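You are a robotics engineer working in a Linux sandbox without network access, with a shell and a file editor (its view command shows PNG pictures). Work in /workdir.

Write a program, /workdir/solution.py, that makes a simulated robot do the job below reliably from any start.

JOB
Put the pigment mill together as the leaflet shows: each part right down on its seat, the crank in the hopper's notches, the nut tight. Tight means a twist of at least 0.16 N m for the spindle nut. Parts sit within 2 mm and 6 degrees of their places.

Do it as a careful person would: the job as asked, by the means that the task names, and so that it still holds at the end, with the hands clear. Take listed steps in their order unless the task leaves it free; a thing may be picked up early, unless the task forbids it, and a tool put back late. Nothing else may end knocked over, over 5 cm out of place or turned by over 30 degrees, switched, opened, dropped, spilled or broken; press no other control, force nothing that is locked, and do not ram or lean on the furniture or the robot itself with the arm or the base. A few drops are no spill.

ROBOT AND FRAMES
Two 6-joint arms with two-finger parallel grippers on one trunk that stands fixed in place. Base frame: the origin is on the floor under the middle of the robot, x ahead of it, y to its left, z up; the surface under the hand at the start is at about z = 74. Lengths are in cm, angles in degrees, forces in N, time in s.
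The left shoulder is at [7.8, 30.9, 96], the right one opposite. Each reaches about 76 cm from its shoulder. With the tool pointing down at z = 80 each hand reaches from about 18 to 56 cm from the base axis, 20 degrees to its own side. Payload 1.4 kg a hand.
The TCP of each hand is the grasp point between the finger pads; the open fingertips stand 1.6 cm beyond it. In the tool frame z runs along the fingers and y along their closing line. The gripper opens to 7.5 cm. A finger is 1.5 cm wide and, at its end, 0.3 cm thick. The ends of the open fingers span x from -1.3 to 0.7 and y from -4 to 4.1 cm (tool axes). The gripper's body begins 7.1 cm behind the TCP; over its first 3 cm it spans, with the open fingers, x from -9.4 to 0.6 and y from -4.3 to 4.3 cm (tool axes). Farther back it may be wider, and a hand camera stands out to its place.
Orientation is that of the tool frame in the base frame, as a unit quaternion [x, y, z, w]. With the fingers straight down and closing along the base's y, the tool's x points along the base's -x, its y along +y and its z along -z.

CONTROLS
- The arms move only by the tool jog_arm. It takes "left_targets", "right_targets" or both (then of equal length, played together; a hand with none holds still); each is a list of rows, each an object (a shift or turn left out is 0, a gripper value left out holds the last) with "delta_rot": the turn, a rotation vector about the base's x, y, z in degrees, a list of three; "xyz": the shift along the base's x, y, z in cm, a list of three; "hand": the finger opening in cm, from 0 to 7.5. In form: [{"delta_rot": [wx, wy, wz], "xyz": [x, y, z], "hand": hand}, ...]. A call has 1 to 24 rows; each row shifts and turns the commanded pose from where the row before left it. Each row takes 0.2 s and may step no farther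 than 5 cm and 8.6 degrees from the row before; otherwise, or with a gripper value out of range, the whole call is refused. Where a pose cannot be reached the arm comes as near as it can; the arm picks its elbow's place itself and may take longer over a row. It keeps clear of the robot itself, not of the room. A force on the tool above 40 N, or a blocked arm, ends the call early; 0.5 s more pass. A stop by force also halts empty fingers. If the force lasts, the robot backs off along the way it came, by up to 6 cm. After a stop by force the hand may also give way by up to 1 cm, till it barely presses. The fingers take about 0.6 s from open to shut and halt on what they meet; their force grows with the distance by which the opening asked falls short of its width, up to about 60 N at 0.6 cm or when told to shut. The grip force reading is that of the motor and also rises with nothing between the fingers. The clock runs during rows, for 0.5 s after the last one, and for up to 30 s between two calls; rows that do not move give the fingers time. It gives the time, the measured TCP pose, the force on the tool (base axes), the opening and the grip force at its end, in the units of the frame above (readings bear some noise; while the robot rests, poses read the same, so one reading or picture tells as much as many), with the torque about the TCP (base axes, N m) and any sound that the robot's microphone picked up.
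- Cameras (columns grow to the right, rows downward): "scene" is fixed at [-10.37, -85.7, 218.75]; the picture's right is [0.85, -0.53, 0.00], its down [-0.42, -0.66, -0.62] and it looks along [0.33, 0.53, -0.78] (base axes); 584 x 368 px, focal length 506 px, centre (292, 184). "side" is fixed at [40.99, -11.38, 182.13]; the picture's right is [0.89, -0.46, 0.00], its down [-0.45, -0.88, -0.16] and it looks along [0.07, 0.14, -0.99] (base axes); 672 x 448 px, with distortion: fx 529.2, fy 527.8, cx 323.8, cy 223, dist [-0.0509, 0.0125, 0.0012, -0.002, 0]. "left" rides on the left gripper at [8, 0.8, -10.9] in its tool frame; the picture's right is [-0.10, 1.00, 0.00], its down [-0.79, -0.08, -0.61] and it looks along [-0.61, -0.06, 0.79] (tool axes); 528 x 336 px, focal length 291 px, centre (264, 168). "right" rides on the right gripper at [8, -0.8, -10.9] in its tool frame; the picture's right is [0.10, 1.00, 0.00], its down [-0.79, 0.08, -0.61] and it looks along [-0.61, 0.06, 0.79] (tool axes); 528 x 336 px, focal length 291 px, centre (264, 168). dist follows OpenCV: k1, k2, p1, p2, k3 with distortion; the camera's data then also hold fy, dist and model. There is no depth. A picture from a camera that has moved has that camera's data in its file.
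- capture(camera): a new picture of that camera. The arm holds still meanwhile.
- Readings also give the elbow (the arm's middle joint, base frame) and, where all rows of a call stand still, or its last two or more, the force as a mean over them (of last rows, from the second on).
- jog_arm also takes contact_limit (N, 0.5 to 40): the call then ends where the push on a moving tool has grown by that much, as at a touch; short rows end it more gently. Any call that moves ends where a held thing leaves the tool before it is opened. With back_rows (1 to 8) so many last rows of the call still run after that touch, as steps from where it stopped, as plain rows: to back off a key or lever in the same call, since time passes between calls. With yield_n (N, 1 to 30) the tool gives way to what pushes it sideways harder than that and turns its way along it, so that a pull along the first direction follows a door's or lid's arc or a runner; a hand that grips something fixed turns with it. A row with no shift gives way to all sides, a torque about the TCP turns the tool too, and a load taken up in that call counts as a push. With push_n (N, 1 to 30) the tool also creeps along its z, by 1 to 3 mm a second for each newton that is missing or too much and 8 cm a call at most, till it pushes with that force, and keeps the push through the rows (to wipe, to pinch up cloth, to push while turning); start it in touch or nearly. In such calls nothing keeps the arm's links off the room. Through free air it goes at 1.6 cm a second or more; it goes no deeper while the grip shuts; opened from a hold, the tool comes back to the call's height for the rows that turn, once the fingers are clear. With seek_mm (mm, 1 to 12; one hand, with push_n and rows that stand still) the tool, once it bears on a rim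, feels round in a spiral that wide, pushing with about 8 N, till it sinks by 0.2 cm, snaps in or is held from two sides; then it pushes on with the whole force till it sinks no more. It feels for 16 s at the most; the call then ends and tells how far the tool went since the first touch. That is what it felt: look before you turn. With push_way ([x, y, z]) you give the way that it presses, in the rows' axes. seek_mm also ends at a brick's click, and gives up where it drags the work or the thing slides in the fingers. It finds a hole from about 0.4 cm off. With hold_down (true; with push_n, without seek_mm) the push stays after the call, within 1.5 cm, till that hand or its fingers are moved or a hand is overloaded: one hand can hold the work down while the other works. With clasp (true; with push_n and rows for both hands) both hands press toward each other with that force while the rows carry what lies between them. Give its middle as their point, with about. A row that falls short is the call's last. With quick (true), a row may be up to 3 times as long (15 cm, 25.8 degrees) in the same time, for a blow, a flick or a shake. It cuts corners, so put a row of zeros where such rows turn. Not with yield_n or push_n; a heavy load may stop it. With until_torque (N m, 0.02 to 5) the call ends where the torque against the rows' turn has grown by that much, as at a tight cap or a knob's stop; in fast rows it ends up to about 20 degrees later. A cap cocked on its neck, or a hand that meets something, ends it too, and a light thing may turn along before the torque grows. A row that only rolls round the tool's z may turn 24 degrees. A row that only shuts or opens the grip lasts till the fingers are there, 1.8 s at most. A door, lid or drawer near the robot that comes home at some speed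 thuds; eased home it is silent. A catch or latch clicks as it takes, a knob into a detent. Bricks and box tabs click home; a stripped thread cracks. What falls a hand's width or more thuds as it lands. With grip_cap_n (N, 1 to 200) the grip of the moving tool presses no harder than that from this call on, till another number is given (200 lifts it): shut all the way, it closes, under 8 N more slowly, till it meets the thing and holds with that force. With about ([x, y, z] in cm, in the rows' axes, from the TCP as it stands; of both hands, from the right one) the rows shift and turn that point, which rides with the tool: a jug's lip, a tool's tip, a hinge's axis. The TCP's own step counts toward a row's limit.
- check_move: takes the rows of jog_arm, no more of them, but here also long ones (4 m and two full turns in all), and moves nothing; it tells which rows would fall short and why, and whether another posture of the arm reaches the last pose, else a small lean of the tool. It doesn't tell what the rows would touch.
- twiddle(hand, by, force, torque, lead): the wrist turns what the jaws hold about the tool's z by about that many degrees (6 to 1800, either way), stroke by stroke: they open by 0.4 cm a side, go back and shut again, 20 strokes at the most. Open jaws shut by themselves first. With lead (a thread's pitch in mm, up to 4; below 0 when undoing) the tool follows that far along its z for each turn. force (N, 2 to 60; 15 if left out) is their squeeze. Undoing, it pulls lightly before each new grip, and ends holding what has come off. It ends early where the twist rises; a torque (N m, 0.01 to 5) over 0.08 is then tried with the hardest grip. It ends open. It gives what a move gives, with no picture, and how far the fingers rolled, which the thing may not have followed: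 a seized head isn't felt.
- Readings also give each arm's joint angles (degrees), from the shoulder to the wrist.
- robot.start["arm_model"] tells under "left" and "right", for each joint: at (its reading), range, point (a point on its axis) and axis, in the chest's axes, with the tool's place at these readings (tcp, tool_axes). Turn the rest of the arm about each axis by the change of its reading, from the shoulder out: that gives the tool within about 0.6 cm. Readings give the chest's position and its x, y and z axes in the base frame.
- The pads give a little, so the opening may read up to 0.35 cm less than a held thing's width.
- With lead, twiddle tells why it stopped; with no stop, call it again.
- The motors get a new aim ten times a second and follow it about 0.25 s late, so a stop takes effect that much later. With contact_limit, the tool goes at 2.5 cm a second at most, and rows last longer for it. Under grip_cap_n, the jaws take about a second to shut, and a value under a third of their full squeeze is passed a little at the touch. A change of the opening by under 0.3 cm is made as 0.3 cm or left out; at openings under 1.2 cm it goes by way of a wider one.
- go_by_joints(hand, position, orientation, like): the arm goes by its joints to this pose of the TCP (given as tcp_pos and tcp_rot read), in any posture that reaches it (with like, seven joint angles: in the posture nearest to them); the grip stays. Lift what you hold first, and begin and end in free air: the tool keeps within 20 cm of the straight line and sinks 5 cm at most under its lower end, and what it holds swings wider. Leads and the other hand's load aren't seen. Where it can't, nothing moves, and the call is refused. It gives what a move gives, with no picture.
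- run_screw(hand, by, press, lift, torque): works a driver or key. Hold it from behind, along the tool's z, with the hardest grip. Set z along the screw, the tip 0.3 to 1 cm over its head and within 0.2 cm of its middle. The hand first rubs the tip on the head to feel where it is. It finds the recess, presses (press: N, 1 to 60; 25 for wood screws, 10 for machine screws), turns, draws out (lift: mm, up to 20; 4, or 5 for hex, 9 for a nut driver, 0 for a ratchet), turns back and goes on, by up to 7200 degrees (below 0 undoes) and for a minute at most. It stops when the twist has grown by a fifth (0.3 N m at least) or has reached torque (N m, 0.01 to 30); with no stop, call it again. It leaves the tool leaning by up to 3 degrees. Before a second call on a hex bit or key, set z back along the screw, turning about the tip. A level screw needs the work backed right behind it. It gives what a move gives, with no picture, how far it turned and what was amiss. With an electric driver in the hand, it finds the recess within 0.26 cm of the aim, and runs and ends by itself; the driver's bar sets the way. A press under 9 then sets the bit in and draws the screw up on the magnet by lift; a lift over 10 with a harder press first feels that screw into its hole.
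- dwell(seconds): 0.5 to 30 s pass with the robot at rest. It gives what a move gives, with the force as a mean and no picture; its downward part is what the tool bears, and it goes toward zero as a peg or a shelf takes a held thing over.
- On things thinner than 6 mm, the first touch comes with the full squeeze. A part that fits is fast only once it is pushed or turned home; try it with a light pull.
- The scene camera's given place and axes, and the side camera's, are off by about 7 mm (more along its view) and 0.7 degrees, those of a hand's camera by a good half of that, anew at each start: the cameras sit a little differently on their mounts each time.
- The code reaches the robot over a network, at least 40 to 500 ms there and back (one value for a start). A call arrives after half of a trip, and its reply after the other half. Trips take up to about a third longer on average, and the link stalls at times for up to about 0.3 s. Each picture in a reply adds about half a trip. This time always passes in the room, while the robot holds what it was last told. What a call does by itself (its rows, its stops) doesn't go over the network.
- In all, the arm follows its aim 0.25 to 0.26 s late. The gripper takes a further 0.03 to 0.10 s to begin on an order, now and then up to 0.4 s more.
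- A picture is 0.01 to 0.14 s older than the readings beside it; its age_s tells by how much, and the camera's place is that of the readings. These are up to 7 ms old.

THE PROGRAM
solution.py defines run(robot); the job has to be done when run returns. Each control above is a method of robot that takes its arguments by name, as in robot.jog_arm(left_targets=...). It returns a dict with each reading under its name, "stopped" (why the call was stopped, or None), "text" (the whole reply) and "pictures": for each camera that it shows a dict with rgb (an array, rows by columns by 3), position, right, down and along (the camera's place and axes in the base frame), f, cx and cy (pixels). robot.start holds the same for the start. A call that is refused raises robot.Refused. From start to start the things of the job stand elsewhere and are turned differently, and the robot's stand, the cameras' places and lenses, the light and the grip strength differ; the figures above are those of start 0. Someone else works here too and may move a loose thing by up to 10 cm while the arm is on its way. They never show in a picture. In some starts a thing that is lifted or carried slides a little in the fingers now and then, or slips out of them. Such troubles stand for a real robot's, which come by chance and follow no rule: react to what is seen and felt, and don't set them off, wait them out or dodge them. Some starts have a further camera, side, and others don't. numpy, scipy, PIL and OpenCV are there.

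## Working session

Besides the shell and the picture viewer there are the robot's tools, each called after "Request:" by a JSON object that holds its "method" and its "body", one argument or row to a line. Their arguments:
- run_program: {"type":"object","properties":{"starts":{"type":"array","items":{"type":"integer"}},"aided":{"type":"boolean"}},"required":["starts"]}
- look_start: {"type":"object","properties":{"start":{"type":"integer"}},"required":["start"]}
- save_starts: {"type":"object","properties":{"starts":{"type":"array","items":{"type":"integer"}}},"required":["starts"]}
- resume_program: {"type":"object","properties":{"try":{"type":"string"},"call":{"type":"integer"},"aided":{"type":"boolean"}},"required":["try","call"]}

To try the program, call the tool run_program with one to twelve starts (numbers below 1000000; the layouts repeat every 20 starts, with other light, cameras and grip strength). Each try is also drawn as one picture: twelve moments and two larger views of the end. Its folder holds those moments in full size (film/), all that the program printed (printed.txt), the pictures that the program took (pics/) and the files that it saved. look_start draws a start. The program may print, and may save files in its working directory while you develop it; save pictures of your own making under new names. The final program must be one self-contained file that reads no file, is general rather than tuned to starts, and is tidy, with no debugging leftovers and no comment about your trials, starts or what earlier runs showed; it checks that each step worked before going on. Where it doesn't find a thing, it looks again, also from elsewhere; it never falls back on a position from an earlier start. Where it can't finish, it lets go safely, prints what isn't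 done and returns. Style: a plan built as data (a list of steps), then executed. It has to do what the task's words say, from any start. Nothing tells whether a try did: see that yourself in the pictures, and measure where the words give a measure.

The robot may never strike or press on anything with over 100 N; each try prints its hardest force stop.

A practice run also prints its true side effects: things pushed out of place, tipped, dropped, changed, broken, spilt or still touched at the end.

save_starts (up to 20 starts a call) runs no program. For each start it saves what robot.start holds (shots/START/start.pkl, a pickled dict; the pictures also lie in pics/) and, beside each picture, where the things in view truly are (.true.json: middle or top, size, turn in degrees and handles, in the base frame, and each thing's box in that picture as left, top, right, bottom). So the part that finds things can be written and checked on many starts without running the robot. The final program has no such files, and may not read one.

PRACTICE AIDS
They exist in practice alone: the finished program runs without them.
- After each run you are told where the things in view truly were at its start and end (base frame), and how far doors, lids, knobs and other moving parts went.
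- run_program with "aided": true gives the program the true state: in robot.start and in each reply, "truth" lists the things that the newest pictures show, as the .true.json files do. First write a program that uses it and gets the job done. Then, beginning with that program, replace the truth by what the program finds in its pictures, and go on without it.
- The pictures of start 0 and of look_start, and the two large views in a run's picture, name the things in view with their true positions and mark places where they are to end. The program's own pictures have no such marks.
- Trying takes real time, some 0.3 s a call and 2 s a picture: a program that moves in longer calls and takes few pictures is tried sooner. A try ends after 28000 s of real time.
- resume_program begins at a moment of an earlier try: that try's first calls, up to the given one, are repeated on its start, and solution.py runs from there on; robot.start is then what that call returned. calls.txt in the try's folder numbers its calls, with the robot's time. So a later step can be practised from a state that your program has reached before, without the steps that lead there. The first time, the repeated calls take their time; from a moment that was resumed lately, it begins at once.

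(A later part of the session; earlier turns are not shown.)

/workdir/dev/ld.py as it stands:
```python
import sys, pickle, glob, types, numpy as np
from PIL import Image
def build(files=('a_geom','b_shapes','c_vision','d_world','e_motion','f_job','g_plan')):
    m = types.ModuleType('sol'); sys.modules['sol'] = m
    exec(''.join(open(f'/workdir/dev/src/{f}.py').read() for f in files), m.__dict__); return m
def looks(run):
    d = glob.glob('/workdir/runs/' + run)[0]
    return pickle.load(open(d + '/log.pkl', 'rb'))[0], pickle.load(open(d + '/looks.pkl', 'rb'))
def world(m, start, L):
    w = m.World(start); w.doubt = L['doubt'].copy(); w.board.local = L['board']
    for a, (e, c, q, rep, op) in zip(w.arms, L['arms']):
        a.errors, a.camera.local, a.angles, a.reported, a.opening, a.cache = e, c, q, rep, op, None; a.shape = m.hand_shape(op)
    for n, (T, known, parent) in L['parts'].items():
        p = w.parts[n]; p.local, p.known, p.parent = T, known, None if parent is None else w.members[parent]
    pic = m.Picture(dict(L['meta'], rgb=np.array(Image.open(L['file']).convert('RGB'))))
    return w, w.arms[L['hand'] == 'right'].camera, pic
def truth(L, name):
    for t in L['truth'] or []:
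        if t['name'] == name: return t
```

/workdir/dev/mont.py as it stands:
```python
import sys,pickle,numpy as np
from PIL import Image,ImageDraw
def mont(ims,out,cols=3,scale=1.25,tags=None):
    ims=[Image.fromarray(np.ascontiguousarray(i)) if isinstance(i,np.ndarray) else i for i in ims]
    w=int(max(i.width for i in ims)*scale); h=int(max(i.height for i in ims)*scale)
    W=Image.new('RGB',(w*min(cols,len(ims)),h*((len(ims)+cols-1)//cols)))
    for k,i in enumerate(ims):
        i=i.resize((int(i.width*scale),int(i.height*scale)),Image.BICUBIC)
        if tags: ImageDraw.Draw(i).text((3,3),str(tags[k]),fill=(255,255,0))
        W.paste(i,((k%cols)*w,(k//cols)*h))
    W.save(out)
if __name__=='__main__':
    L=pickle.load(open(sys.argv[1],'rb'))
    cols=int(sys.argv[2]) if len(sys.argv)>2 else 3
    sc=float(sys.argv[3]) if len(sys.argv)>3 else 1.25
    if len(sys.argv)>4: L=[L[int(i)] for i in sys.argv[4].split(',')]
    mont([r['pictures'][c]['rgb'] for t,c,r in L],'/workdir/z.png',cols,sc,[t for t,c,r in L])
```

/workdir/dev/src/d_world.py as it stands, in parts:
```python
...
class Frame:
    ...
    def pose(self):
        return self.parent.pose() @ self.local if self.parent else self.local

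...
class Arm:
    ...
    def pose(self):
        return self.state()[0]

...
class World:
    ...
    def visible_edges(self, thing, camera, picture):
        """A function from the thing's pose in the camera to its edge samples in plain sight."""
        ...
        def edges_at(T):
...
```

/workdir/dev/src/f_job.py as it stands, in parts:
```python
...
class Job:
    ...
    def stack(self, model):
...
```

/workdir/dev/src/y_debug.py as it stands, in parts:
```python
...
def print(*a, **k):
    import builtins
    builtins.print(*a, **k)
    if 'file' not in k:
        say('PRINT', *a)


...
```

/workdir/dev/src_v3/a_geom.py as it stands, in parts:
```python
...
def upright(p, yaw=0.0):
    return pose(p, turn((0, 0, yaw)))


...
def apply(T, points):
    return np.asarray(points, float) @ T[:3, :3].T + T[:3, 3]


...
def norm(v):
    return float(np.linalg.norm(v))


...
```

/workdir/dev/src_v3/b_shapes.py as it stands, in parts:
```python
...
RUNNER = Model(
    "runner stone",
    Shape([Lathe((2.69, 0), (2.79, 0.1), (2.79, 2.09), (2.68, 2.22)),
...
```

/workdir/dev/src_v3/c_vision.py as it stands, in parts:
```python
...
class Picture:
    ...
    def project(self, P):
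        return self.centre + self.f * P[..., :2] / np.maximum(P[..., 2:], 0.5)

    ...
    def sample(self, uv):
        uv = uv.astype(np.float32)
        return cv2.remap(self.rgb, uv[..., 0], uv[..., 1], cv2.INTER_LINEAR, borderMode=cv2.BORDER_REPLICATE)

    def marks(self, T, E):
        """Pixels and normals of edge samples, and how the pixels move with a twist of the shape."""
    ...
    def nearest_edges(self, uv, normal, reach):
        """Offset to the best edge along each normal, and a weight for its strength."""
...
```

```bash
cd /workdir/runs; for s in 22 26 33; do echo "=== $s"; cat 016_start$s/dbg.txt | awk '/PLAN copper/{p=1} /PLAN crank/{p=0} p' | cut -c1-190 | head -52; done
```

```text
=== 22
[ 166  174.5] PLAN copper hopper left [ 17.58  40.   -58.98] TRUE [52.8, 25.5, 77.0] yaw -30.0 tilt 0 foot 75.3
[ 169  179.4] 46 right watch mill 0.71 beds 0.55 Y:runn -89 runn 0.72 copp 0.73
[ 173  187.0] 47 left approach Y:copp -60 copp 0.16! S:copp 0.50@[52.5 21.  75.2] y-30 t0
[ 173  187.0] PLAN copper hopper left [ 18.1   40.   -59.59] TRUE [53.8, 20.4, 77.0] yaw -30.0 tilt 0 foot 75.3
[ 174  187.0] 48 right watch mill 0.71 beds 0.53 Y:runn -89 runn 0.74 copp 0.15! S:copp 0.64@[53.2 18.2 75.2] y-28 t0
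[ 179  197.5] 49 left approach mill 0.65 Y:copp -28 copp 0.60
[ 179  197.5] PLAN copper hopper left [ 19.09  40.   -65.18] TRUE [54.3, 18.4, 77.0] yaw -30.0 tilt 0 foot 75.3
[ 180  197.5] 50 right watch mill 0.73 beds 0.54 Y:runn -88 runn 0.73 copp 0.75
[ 182  200.6] 51 left approach mill 0.61 Y:copp -23 copp 0.58
[ 188  206.6] 52 left approach copp 0.66
[ 190  209.0] 53 left approach copp 0.65
[ 194  213.1] 54 left carry copp 0.64
[ 197  218.7] 55 left confirm mill 0.72 runn 0.71 cran 0.75 spin 0.75 copp 0.64
[ 198  218.7] 56 right confirm mill 0.68 beds 0.51 runn 0.67 copp 0.69
[ 198  218.7]    copper hopper rel [-0.33 -0.04 15.9 ] yaw -89.5 (mill 0.4) tilt [0.16 0.47] TRUE [54.3, -1.7, 92.8] yaw -96.0 tilt 0 foot 91.1 F [-5.8  4.2 -2.2] w 5.64
[ 208  228.2] 57 left confirm mill 0.68 runn 0.77 cran 0.74 spin 0.78 copp 0.64
[ 209  228.2] 58 right confirm mill 0.70 beds 0.48 runn 0.71 copp 0.68
[ 209  228.2]    copper hopper rel [ 0.28  0.14 14.43] yaw -89.8 (mill 0.4) tilt [ 0.05 -0.46] TRUE [54.8, -1.7, 91.4] yaw -95.0 tilt 0 foot 89.7 F [ 3.8 -1.9 -0.9] w 5.64
[ 211  230.4] 59 left confirm mill 0.69 runn 0.76 cran 0.74 spin 0.76 copp 0.65
[ 212  230.4] 60 right confirm mill 0.70 beds 0.46 runn 0.71 copp 0.62
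[ 212  230.4]    copper hopper rel [ 0.11  0.09 14.53] yaw -89.2 (mill 0.4) tilt [-0.13 -0.26] TRUE [54.6, -1.9, 91.5] yaw -95.0 tilt 0 foot 89.8 F [ 5.7 -3.  -0.5] w 5.64
[ 216  235.1]     sink 12.99 behind 0.0 [-0.1   0.11] [ 0.5  0.  -0.5]
[ 217  235.1] 61 left confirm mill 0.75 runn 0.80 cran 0.77 spin 0.74 copp 0.64
[ 218  235.1] 62 right confirm mill 0.70 beds 0.47 runn 0.72 copp 0.65
[ 218  235.1]    copper hopper rel [-0.09  0.11 13.12] yaw -89.5 (mill 0.5) tilt [0.32 0.06] TRUE [54.4, -1.9, 90.1] yaw -96.0 tilt 0 foot 88.4 F [ 0.5  0.  -0.5] w 5.64
[ 220  238.9]     sink 9.75 behind 0.0 [-0.39  0.31] [0.4 0.2 0.7]
[ 221  238.9] 63 left confirm mill 0.75 beds 0.67 runn 0.74 cran 0.78 spin 0.74 copp 0.67
[ 222  238.9] 64 right confirm mill 0.67 beds 0.47 runn 0.63 copp 0.55
[ 222  238.9]    copper hopper rel [-0.35  0.28  9.81] yaw -89.4 (mill 0.5) tilt [0.47 0.5 ] TRUE [54.2, -1.8, 86.8] yaw -96.0 tilt 1 foot 85.1 F [0.4 0.2 0.7] w 5.64
[ 227  244.7]     sink 9.18 behind 0.57 [ 0.76 -0.75] [-4.3  2.2  4.6]
[ 228  244.7] 65 left confirm mill 0.70 beds 0.60 runn 0.73 cran 0.77 spin 0.73 copp 0.51
[ 229  244.7] 66 right confirm mill 0.69 beds 0.48 runn 0.60 copp 0.48
[ 229  244.7]    copper hopper rel [0.51 0.3  9.07] yaw -90.3 (mill 0.5) tilt [8.29 2.61] TRUE [54.9, -2.4, 86.4] yaw -101.0 tilt 13 foot 83.8 F [-4.3  2.2  4.6] w 5.58
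[ 233  250.2] 67 left confirm mill 0.54 beds 0.58 runn 0.45 cran 0.75 spin 0.75 copp 0.27!
[ 234  250.2] 68 right confirm mill 0.59 beds 0.52 runn 0.38 copp 0.18!
[ 234  250.2] PRINT Trouble with the copper hopper: the copper hopper is not on its seat.
[ 235  250.2] 69 right watch mill 0.60 beds 0.49 runn 0.40 Y:copp -61 copp 0.29!
[ 236  250.2] 70 left confirm mill 0.55 beds 0.43 runn 0.46 cran 0.73 spin 0.69 Y:copp -106 copp 0.28!
[ 237  250.2] 71 right confirm mill 0.59 beds 0.49 runn 0.36 Y:copp -121 copp 0.27!
[ 241  262.1] 72 right find mill 0.69 beds 0.51 runn 0.47 S:copp 0.20
[ 243  266.2] 73 right find mill 0.66 beds 0.63 runn 0.42 S:copp 0.32
[ 245  271.3] 74 right find mill 0.67 beds 0.60 runn 0.47 cran 0.72 spin 0.63 S:copp 0.32
[ 248  279.3] 75 left find mill 0.74 beds 0.69 runn 0.70 cran 0.73 spin 0.77 S:copp 0.00
[ 250  282.5] 76 right find mill 0.67 beds 0.60 runn 0.44 cran 0.77 spin 0.54 S:copp 0.35
[ 252  287.1] 77 left find mill 0.75 beds 0.55 runn 0.54 S:copp 0.00
[ 254  289.4] 78 right find mill 0.67 beds 0.49 runn 0.44 cran 0.81 spin 0.67 S:copp 0.42
[ 256  293.2] 79 left find mill 0.69 beds 0.45 runn 0.40 cran 0.72 spin 0.58 S:copp 0.00
[ 258  295.8] 80 right find mill 0.68 cran 0.76 spin 0.75 S:copp 0.00
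[ 260  298.5] 81 left find mill 0.68 beds 0.61 runn 0.45 S:copp 0.21
[ 262  302.4] 82 right find mill 0.67 beds 0.60 runn 0.47 cran 0.81 spin 0.68 S:copp 0.28
[ 264  308.2] 83 left find S:copp 0.00
[ 266  311.6] 84 right find cran 0.78 spin 0.75 S:copp 0.00
=== 26
[ 147  150.9] PLAN copper hopper left [ 27.52  40.   -70.01] TRUE [52.8, 25.5, 77.0] yaw -30.0 tilt 0 foot 75.3
[ 150  155.3] 44 right watch mill 0.69 beds 0.65 Y:runn -90 runn 0.76 copp 0.68
[ 154  162.9] 45 left approach Y:copp -20 copp 0.56
[ 159  168.2] 46 left approach copp 0.63
[ 163  172.0] 47 left approach copp 0.64
[ 166  175.1] 48 left carry copp 0.64
[ 169  180.7] 49 left confirm mill 0.67 runn 0.62 cran 0.73 spin 0.70 copp 0.65
[ 170  180.7] 50 right confirm mill 0.66 beds 0.62 runn 0.68 copp 0.69
[ 170  180.7]    copper hopper rel [-0.02  0.28 15.84] yaw -88.7 (mill -1.0) tilt [1.1  0.24] TRUE [54.6, -1.6, 92.8] yaw -99.0 tilt 1 foot 91.0 F [-4.9  3.4 -3. ] w 5.54
[ 181  190.4] 51 left confirm mill 0.68 runn 0.72 cran 0.76 spin 0.71 copp 0.61
[ 182  190.4] 52 right confirm mill 0.68 beds 0.62 runn 0.71 copp 0.62
[ 182  190.4]    copper hopper rel [ 0.05  0.1  14.31] yaw -89.8 (mill -0.9) tilt [-0.35  0.23] TRUE [54.5, -1.9, 91.3] yaw -100.0 tilt 1 foot 89.5 F [-0.9  0.2 -1.7] w 5.54
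[ 185  193.9]     sink 13.1 behind 0.0 [-0.28  0.06] [ 0.8 -0.3 -0.1]
[ 186  193.9] 53 left confirm mill 0.68 runn 0.69 cran 0.76 spin 0.72 copp 0.63
[ 187  193.9] 54 right confirm mill 0.66 beds 0.66 runn 0.62 copp 0.66
[ 187  193.9]    copper hopper rel [-0.04  0.31 13.17] yaw -89.6 (mill -0.9) tilt [0.98 0.17] TRUE [54.3, -1.9, 90.2] yaw -100.0 tilt 1 foot 88.4 F [ 0.8 -0.3 -0.1] w 5.54
[ 189  197.4]     sink 9.89 behind 0.0 [-0.14  0.31] [ 0.3 -0.2  1.4]
[ 190  197.4] 55 left confirm mill 0.74 beds 0.63 runn 0.75 cran 0.75 spin 0.67 copp 0.60
[ 191  197.4] 56 right confirm mill 0.64 beds 0.60 runn 0.53 copp 0.60
[ 191  197.4]    copper hopper rel [-0.2   0.19  9.85] yaw -89.6 (mill -0.9) tilt [0.51 0.65] TRUE [54.3, -1.8, 86.9] yaw -100.0 tilt 1 foot 85.1 F [ 0.3 -0.2  1.4] w 5.54
[ 199  205.0]     sink 8.97 behind 0.61 [ 1.08 -0.72] [-1.3  2.4 10.5]
[ 200  205.0] 57 left confirm mill 0.67 beds 0.59 runn 0.69 cran 0.78 spin 0.71 copp 0.28!
[ 201  205.0] 58 right confirm mill 0.62 beds 0.47 runn 0.45 copp 0.17!
[ 201  205.0] PRINT Trouble with the copper hopper: lost sight of the copper hopper.
[ 213  223.4]     sink -0.09 behind 0.65 [-0.   27.35] [-3.2  0.3  6.8]
[ 218  231.3] 59 left find mill 0.75 beds 0.60 runn 0.81 S:copp 0.45
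[ 220  235.5] 60 left find mill 0.83 beds 0.54 runn 0.72 S:copp 0.51@[53.8 24.4 75.2] y-31 t0
[ 220  235.5] PLAN copper hopper left [ 17.25  40.   -59.72] TRUE [54.3, 25.0, 77.0] yaw -30.0 tilt 0 foot 75.3
[ 221  235.5] 61 right watch mill 0.67 beds 0.60 Y:runn -90 runn 0.73 copp 0.72
[ 225  241.8] 62 left approach Y:copp -30 copp 0.59
[ 230  246.8] 63 left approach copp 0.68
[ 233  250.0] 64 left approach copp 0.70
[ 238  255.0] 65 left carry copp 0.68
[ 241  260.4] 66 left confirm mill 0.63 runn 0.59 cran 0.76 spin 0.71 copp 0.67
[ 242  260.4] 67 right confirm mill 0.65 beds 0.52 runn 0.63 copp 0.69
[ 242  260.4]    copper hopper rel [-0.02  0.12 16.14] yaw -90.0 (mill -1.0) tilt [0.58 0.14] TRUE [54.6, -1.7, 93.0] yaw -89.0 tilt 1 foot 91.3 F [-5.   2.6 -1.3] w 5.66
[ 253  269.7] 68 left confirm mill 0.73 runn 0.73 cran 0.75 spin 0.69 copp 0.66
[ 254  269.7] 69 right confirm mill 0.66 beds 0.54 runn 0.68 copp 0.65
[ 254  269.7]    copper hopper rel [ 0.27  0.38 14.09] yaw -89.9 (mill -1.0) tilt [ 0.57 -0.59] TRUE [54.6, -1.8, 91.1] yaw -89.0 tilt 0 foot 89.4 F [ 1.3 -1.2 -3.3] w 5.66
[ 257  272.4] 70 left confirm mill 0.69 runn 0.71 cran 0.75 spin 0.72 copp 0.67
[ 258  272.4] 71 right confirm mill 0.66 beds 0.55 runn 0.66 copp 0.65
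[ 258  272.4]    copper hopper rel [-0.03 -0.05 14.75] yaw -90.4 (mill -1.0) tilt [-0.62  0.18] TRUE [54.4, -2.0, 91.7] yaw -90.0 tilt 1 foot 89.9 F [ 2.8 -1.8  0.2] w 5.66
[ 261  276.1]     sink 12.97 behind 0.0 [-0.18  0.23] [-0.4  0.3  1. ]
[ 262  276.1] 72 left confirm mill 0.75 runn 0.74 cran 0.78 spin 0.72 copp 0.69
[ 263  276.1] 73 right confirm mill 0.63 beds 0.51 runn 0.60 copp 0.70
[ 263  276.1]    copper hopper rel [-0.14  0.38 12.89] yaw -90.6 (mill -1.0) tilt [1.04 0.45] TRUE [54.2, -1.9, 89.9] yaw -90.0 tilt 1 foot 88.2 F [-0.4  0.3  1. ] w 5.66
[ 265  279.6]     sink 9.67 behind 0.0 [-0.18  0.39] [-2.4  1.   0.3]
[ 266  279.6] 74 left confirm mill 0.74 beds 0.61 runn 0.72 cran 0.77 spin 0.67 copp 0.66
[ 267  279.6] 75 right confirm mill 0.64 beds 0.56 runn 0.51 copp 0.69
[ 267  279.6]    copper hopper rel [-0.15  0.35  9.65] yaw -90.7 (mill -1.0) tilt [0.9 1. ] TRUE [54.2, -1.8, 86.7] yaw -90.0 tilt 1 foot 85.0 F [-2.4  1.   0.3] w 5.66
[ 276  288.0]     sink 8.56 behind 0.29 [ 0.16 -0.04] [-3.4  2.8 11.7]
[ 277  288.0] 76 left confirm mill 0.72 beds 0.65 runn 0.72 cran 0.76 spin 0.72 copp 0.54
=== 33
[ 142  166.1] PLAN copper hopper left [ 16.9   40.   -59.38] TRUE [52.8, 25.5, 77.0] yaw -30.0 tilt 0 foot 75.3
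[ 145  171.2] 40 right watch mill 0.70 beds 0.52 Y:runn -90 runn 0.76 copp 0.72
[ 149  179.1] 41 left approach Y:copp -31 copp 0.55
[ 154  185.0] 42 left approach copp 0.63
[ 157  188.6] 43 left approach copp 0.61
[ 162  194.4] 44 left carry copp 0.64
[ 165  200.6] 45 left confirm mill 0.76 runn 0.78 cran 0.69 spin 0.70 copp 0.60
[ 166  200.6] 46 right confirm mill 0.67 beds 0.41 runn 0.73 copp 0.66
[ 166  200.6]    copper hopper rel [-0.52  0.05 15.68] yaw -91.3 (mill -0.8) tilt [0.79 1.43] TRUE [54.2, -1.7, 92.6] yaw -96.0 tilt 1 foot 90.8 F [-6.2  4.1 -2.4] w 5.65
[ 177  211.9] 47 left confirm mill 0.73 runn 0.80 cran 0.71 spin 0.70 copp 0.62
[ 178  211.9] 48 right confirm mill 0.67 beds 0.47 runn 0.70 copp 0.63
[ 178  211.9]    copper hopper rel [ 0.2  -0.05 14.75] yaw -91.1 (mill -0.7) tilt [-0.12 -0.45] TRUE [54.8, -1.8, 91.7] yaw -95.0 tilt 1 foot 89.9 F [-4.4  3.  -1.4] w 5.65
[ 182  217.2]     sink 13.18 behind 0.02 [ 0.19 -0.18] [-0.6  0.6  1.2]
[ 183  217.2] 49 left confirm mill 0.68 runn 0.71 cran 0.76 spin 0.69 copp 0.63
[ 184  217.2] 50 right confirm mill 0.67 beds 0.45 runn 0.68 copp 0.59
[ 184  217.2]    copper hopper rel [ 0.37  0.08 13.16] yaw -90.0 (mill -0.7) tilt [-0.25 -0.49] TRUE [54.8, -1.9, 90.1] yaw -94.0 tilt 1 foot 88.4 F [-0.6  0.6  1.2] w 5.65
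[ 186  221.5]     sink 9.82 behind 0.0 [0.34 0.12] [-0.7  0.5  0.8]
[ 187  221.5] 51 left confirm mill 0.71 beds 0.64 runn 0.69 cran 0.71 spin 0.67 copp 0.65
[ 188  221.5] 52 right confirm mill 0.65 beds 0.48 runn 0.65 copp 0.58
[ 188  221.5]    copper hopper rel [0.31 0.12 9.77] yaw -89.5 (mill -0.7) tilt [-0.31 -0.37] TRUE [54.8, -1.9, 86.8] yaw -94.0 tilt 1 foot 85.0 F [-0.7  0.5  0.8] w 5.65
[ 196  230.8]     sink 9.13 behind 0.62 [ 0.52 -0.37] [-2.9  1.6  8.8]
[ 197  230.8] 53 left confirm mill 0.72 beds 0.67 runn 0.73 cran 0.74 spin 0.69 copp 0.30!
[ 198  230.8] 54 right confirm mill 0.60 beds 0.45 runn 0.48 copp 0.27!
[ 198  230.8] PRINT Trouble with the copper hopper: lost sight of the copper hopper.
[ 210  251.2]     sink 0.01 behind 0.67 [ 0.42 27.27] [-2.9  0.8  4.5]
[ 215  258.4] 55 left find mill 0.72 beds 0.58 runn 0.80 S:copp 0.46@[54.3 24.9 75.1] y-33 t4
[ 215  258.4] PLAN copper hopper left [ 15.26  40.   -57.22] TRUE [54.7, 25.4, 77.0] yaw -33.0 tilt 0 foot 75.3
[ 216  258.4] 56 right watch mill 0.67 beds 0.52 Y:runn -90 runn 0.60 copp 0.67
[ 220  267.0] 57 left approach Y:copp -33 copp 0.54
[ 225  272.8] 58 left approach copp 0.68
[ 230  278.1] 59 left approach copp 0.68
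[ 234  283.0] 60 left carry copp 0.66
[ 238  290.1] 61 left confirm mill 0.73 runn 0.73 cran 0.72 spin 0.71 copp 0.65
[ 239  290.1] 62 right confirm mill 0.64 beds 0.49 runn 0.58 copp 0.73
[ 239  290.1]    copper hopper rel [-0.56 -0.39 15.65] yaw -87.6 (mill -0.9) tilt [0.86 1.3 ] TRUE [54.2, -2.0, 92.5] yaw -86.0 tilt 1 foot 90.7 F [-6.9  4.4 -3.1] w 5.64
[ 249  300.4] 63 left confirm mill 0.69 runn 0.74 cran 0.72 spin 0.69 copp 0.65
[ 250  300.4] 64 right confirm mill 0.64 beds 0.47 runn 0.60 copp 0.71
[ 250  300.4]    copper hopper rel [ 0.16  0.13 14.47] yaw -88.0 (mill -1.0) tilt [ 0.19 -0.83] TRUE [54.7, -1.6, 91.4] yaw -87.0 tilt 1 foot 89.6 F [-2.5  2.8 -3.5] w 5.64
[ 254  306.3]     sink 13.05 behind 0.0 [-0.16  0.08] [ 2.8 -2.   1.3]
[ 255  306.3] 65 left confirm mill 0.70 runn 0.72 cran 0.75 spin 0.69 copp 0.65
[ 256  306.3] 66 right confirm mill 0.65 beds 0.51 runn 0.63 copp 0.72
[ 256  306.3]    copper hopper rel [-0.07  0.24 12.99] yaw -87.8 (mill -1.0) tilt [ 0.41 -0.03] TRUE [54.5, -1.6, 89.9] yaw -86.0 tilt 0 foot 88.2 F [ 2.8 -2.   1.3] w 5.64
[ 259  311.4]     sink 9.96 behind 0.0 [0.03 0.24] [-0.8 -0.5  0.5]
[ 260  311.4] 67 left confirm mill 0.72 beds 0.65 runn 0.66 cran 0.76 spin 0.69 copp 0.66
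[ 261  311.4] 68 right confirm mill 0.64 beds 0.50 runn 0.59 copp 0.65
[ 261  311.4]    copper hopper rel [0.21 0.66 9.77] yaw -87.0 (mill -1.0) tilt [ 0.3  -0.05] TRUE [54.5, -1.6, 86.9] yaw -86.0 tilt 0 foot 85.2 F [-0.8 -0.5  0.5] w 5.64
[ 269  320.8]     sink 8.54 behind 0.12 [0.16 0.05] [-2.8  2.8  7.9]
[ 270  320.8] 69 left confirm mill 0.71 beds 0.65 runn 0.70 cran 0.78 spin 0.67 copp 0.60
[ 271  320.8] 70 right confirm mill 0.59 beds 0.54 runn 0.48 copp 0.53
[ 271  320.8]    copper hopper rel [ 0.06 -0.06  8.72] yaw -88.5 (mill -1.0) tilt [-0.53  0.2 ] TRUE [54.5, -2.1, 85.8] yaw -87.0 tilt 0 foot 84.1 F [-2.8  2.8  7.9] w 5.64
[ 275  326.6] 71 left confirm mill 0.69 beds 0.61 runn 0.64 cran 0.76 spin 0.67 copp 0.59
[ 276  326.6] 72 right confirm mill 0.61 beds 0.54 runn 0.53 copp 0.53
```

```bash
cd /workdir/dev; cat > zoom.py <<'EOF'
# zoom.py RUN:lookidx[:box] ... raw and overlay side by side
import sys,glob,re,numpy as np
from PIL import Image
from mont import mont
ims=[];labs=[]
box=[int(x) for x in sys.argv[1].split(',')]; sc=float(sys.argv[2])
for a in sys.argv[3:]:
    run,i=a.split(':'); d=glob.glob(f'/workdir/runs/{run}')[0]; i=int(i)
    fs=sorted([f for f in glob.glob(d+'/pics/*.png') if '/000_' not in f],key=lambda f:int(f.split('/')[-1].split('_')[0]))
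    im=np.array(Image.open(fs[i]).convert('RGB'))/255.; im=Image.fromarray((255*im**.6).astype('uint8'))
    ims.append(im.resize((1056,672),Image.BICUBIC).crop(box)); labs.append(a)
    ims.append(Image.open(glob.glob(f'{d}/v{i:03d}_*')[0]).crop(box)); labs.append(a)
mont(ims,'/workdir/z.png',4 if len(ims)>4 else 2,sc,labs)
EOF
python3 zoom.py 380,0,720,340 2.6 016_start22:51 016_start26:45
```

```text
(no output)
```

View /workdir/z.png

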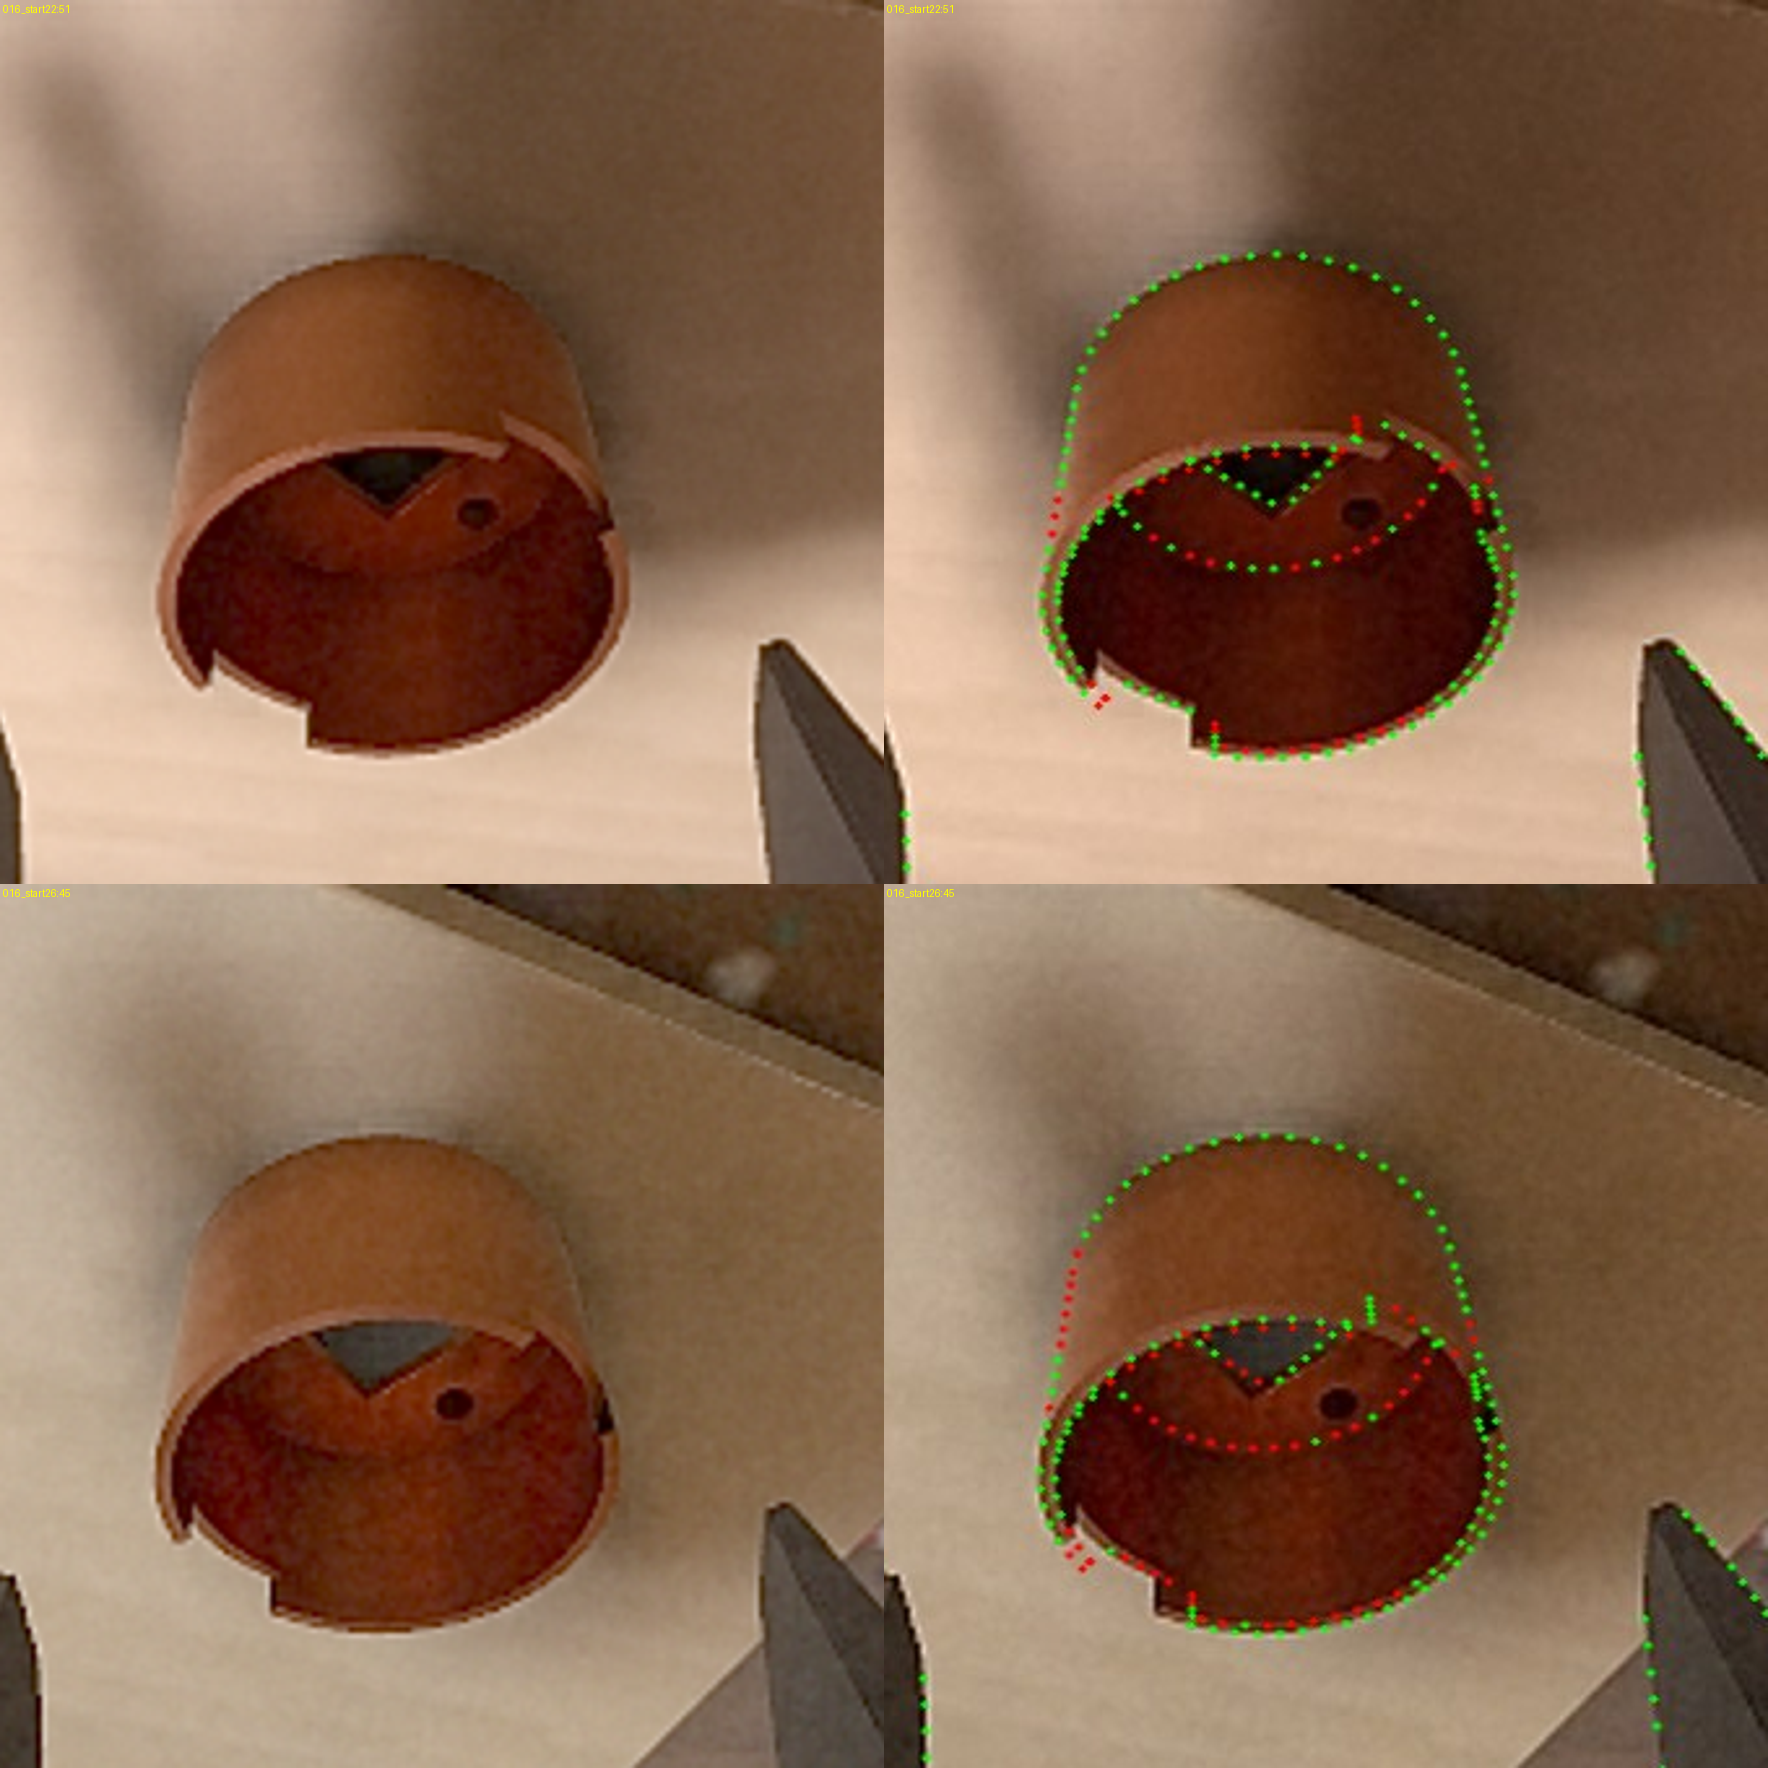

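```bash
cd /workdir/dev; export OMP_NUM_THREADS=1 OPENBLAS_NUM_THREADS=1
(timeout 560 python3 replay.py '016_start2*' '016_start3[23]') > /tmp/r1.txt 2>&1 &
(timeout 560 python3 replay.py '016_start3[4-9]') > /tmp/r2.txt 2>&1; wait; grep -v Trouble /tmp/r1.txt /tmp/r2.txt
```

```text
/tmp/r1.txt:/workdir/runs/016_start21 96 361 678
/tmp/r1.txt:Stopped: gave up on the copper hopper. Not done: seat the hopper on the runner's square; lay the crank in the hopper's notches; screw the nut onto the spindle; turn the crank as the leaflet shows it; tighten the nut; check that all parts sit right.
/tmp/r1.txt:/workdir/runs/016_start22 158 420 420
/tmp/r1.txt:/workdir/runs/016_start25 96 339 611
/tmp/r1.txt:/workdir/runs/016_start26 121 424 722
/tmp/r1.txt:/workdir/runs/016_start32 96 322 604
/tmp/r1.txt:/workdir/runs/016_start33 106 400 705
/tmp/r2.txt:/workdir/runs/016_start34 97 328 633
/tmp/r2.txt:/workdir/runs/016_start35 86 299 586
/tmp/r2.txt:/workdir/runs/016_start36 94 312 621
/tmp/r2.txt:/workdir/runs/016_start37 88 296 586
/tmp/r2.txt:/workdir/runs/016_start38 96 319 608
/tmp/r2.txt:/workdir/runs/016_start39 96 335 622
```

```bash
cd /workdir/dev; cat > h1.py <<'EOF'
from ld import *
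import cv2
m = build(); np.set_printoptions(suppress=True, precision=2, linewidth=220)
tiles=[]; keep=[]
for run in ['016_start%d'%s for s in (21,22,25,26,32,33,34,35,36,37,38,39)]:
    start, LL = looks(run); psi = 0; last = {}; done=False
    for L in LL:
        for t in L['truth'] or []: last[t['name']] = t
        if not L['tag'].startswith('stays/approach') or L['hand']!='left' or L['parts']['runner stone'][2]!=5+0 and False: continue
        w, cam, pic = world(m, start, L); p=w.parts['copper hopper']; c=w.parts['crank']
        if m.norm((p.pose() - cam.parent.pose())[:2, 3]) > 4 or p.parent is not w.board or done: continue
        fit=w.fit(p,cam,pic); edges_at=w.visible_edges(p,cam,pic); sc=[]
        ys=np.arange(-15,15.1,1)
        for y in ys:
            T = fit.pose @ m.upright((0, 0, 0), y); E = edges_at(T); uv, nrm, _ = pic.marks(T, E); off, st = pic.nearest_edges(uv, nrm, 1.2)
            sc.append((st*np.exp(-(off/.9)**2)).sum()/(len(E)+10))
        y=ys[np.argmax(sc)]; T=fit.pose @ m.upright((0,0,0),y); done=True
        print(run,L['n'],y,np.array(sc[::2]))
        g=np.mgrid[-2.5:2.5:250j,-2.5:2.5:250j]; P=np.stack([g[1],g[0],0*g[0]+.25],-1)
        tiles.append(pic.sample(pic.project(m.apply(T,P))))
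im=np.vstack([np.hstack(tiles[:6]),np.hstack(tiles[6:12])]); im=(255*(im/im.max())**.5).astype('uint8').copy()
for i in range(12):
    ox,oy=250*(i%6),250*(i//6)
    for k in range(-2,3):
        for j in range(-2,3): cv2.circle(im,(ox+125+50*k,oy+125+50*j),1,(0,255,0),-1)
Image.fromarray(im).save('/workdir/z.png')
EOF
python3 h1.py
```

```text
016_start21 44 0.0 [0.49 0.51 0.52 0.51 0.52 0.54 0.54 0.55 0.56 0.54 0.53 0.52 0.52 0.52 0.51 0.49]
016_start22 49 0.0 [0.59 0.6  0.6  0.61 0.63 0.62 0.63 0.63 0.62 0.6  0.6  0.58 0.57 0.56 0.57 0.55]
016_start25 43 0.0 [0.51 0.52 0.53 0.54 0.56 0.56 0.55 0.58 0.59 0.56 0.58 0.57 0.56 0.55 0.55 0.54]
016_start26 45 -12.0 [0.55 0.58 0.57 0.57 0.57 0.57 0.57 0.58 0.58 0.57 0.57 0.55 0.55 0.54 0.53 0.54]
016_start32 43 0.0 [0.52 0.54 0.55 0.57 0.57 0.57 0.57 0.6  0.6  0.59 0.6  0.59 0.56 0.56 0.56 0.55]
016_start33 41 0.0 [0.55 0.55 0.56 0.56 0.56 0.59 0.58 0.59 0.58 0.57 0.56 0.55 0.54 0.53 0.52 0.53]
016_start34 40 0.0 [0.52 0.54 0.53 0.55 0.53 0.57 0.55 0.57 0.57 0.55 0.55 0.54 0.53 0.53 0.5  0.5 ]
016_start35 37 0.0 [0.51 0.52 0.52 0.53 0.55 0.56 0.54 0.57 0.58 0.57 0.58 0.57 0.56 0.55 0.55 0.54]
016_start36 45 5.0 [0.51 0.51 0.52 0.54 0.54 0.56 0.56 0.56 0.58 0.56 0.59 0.58 0.56 0.55 0.55 0.53]
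016_start37 39 0.0 [0.56 0.55 0.54 0.56 0.57 0.57 0.58 0.59 0.6  0.59 0.61 0.59 0.58 0.57 0.57 0.54]
016_start38 49 0.0 [0.5  0.5  0.51 0.53 0.52 0.52 0.53 0.55 0.55 0.54 0.54 0.56 0.54 0.53 0.53 0.53]
016_start39 41 0.0 [0.51 0.52 0.53 0.54 0.53 0.55 0.55 0.58 0.57 0.56 0.58 0.57 0.54 0.53 0.53 0.52]
```

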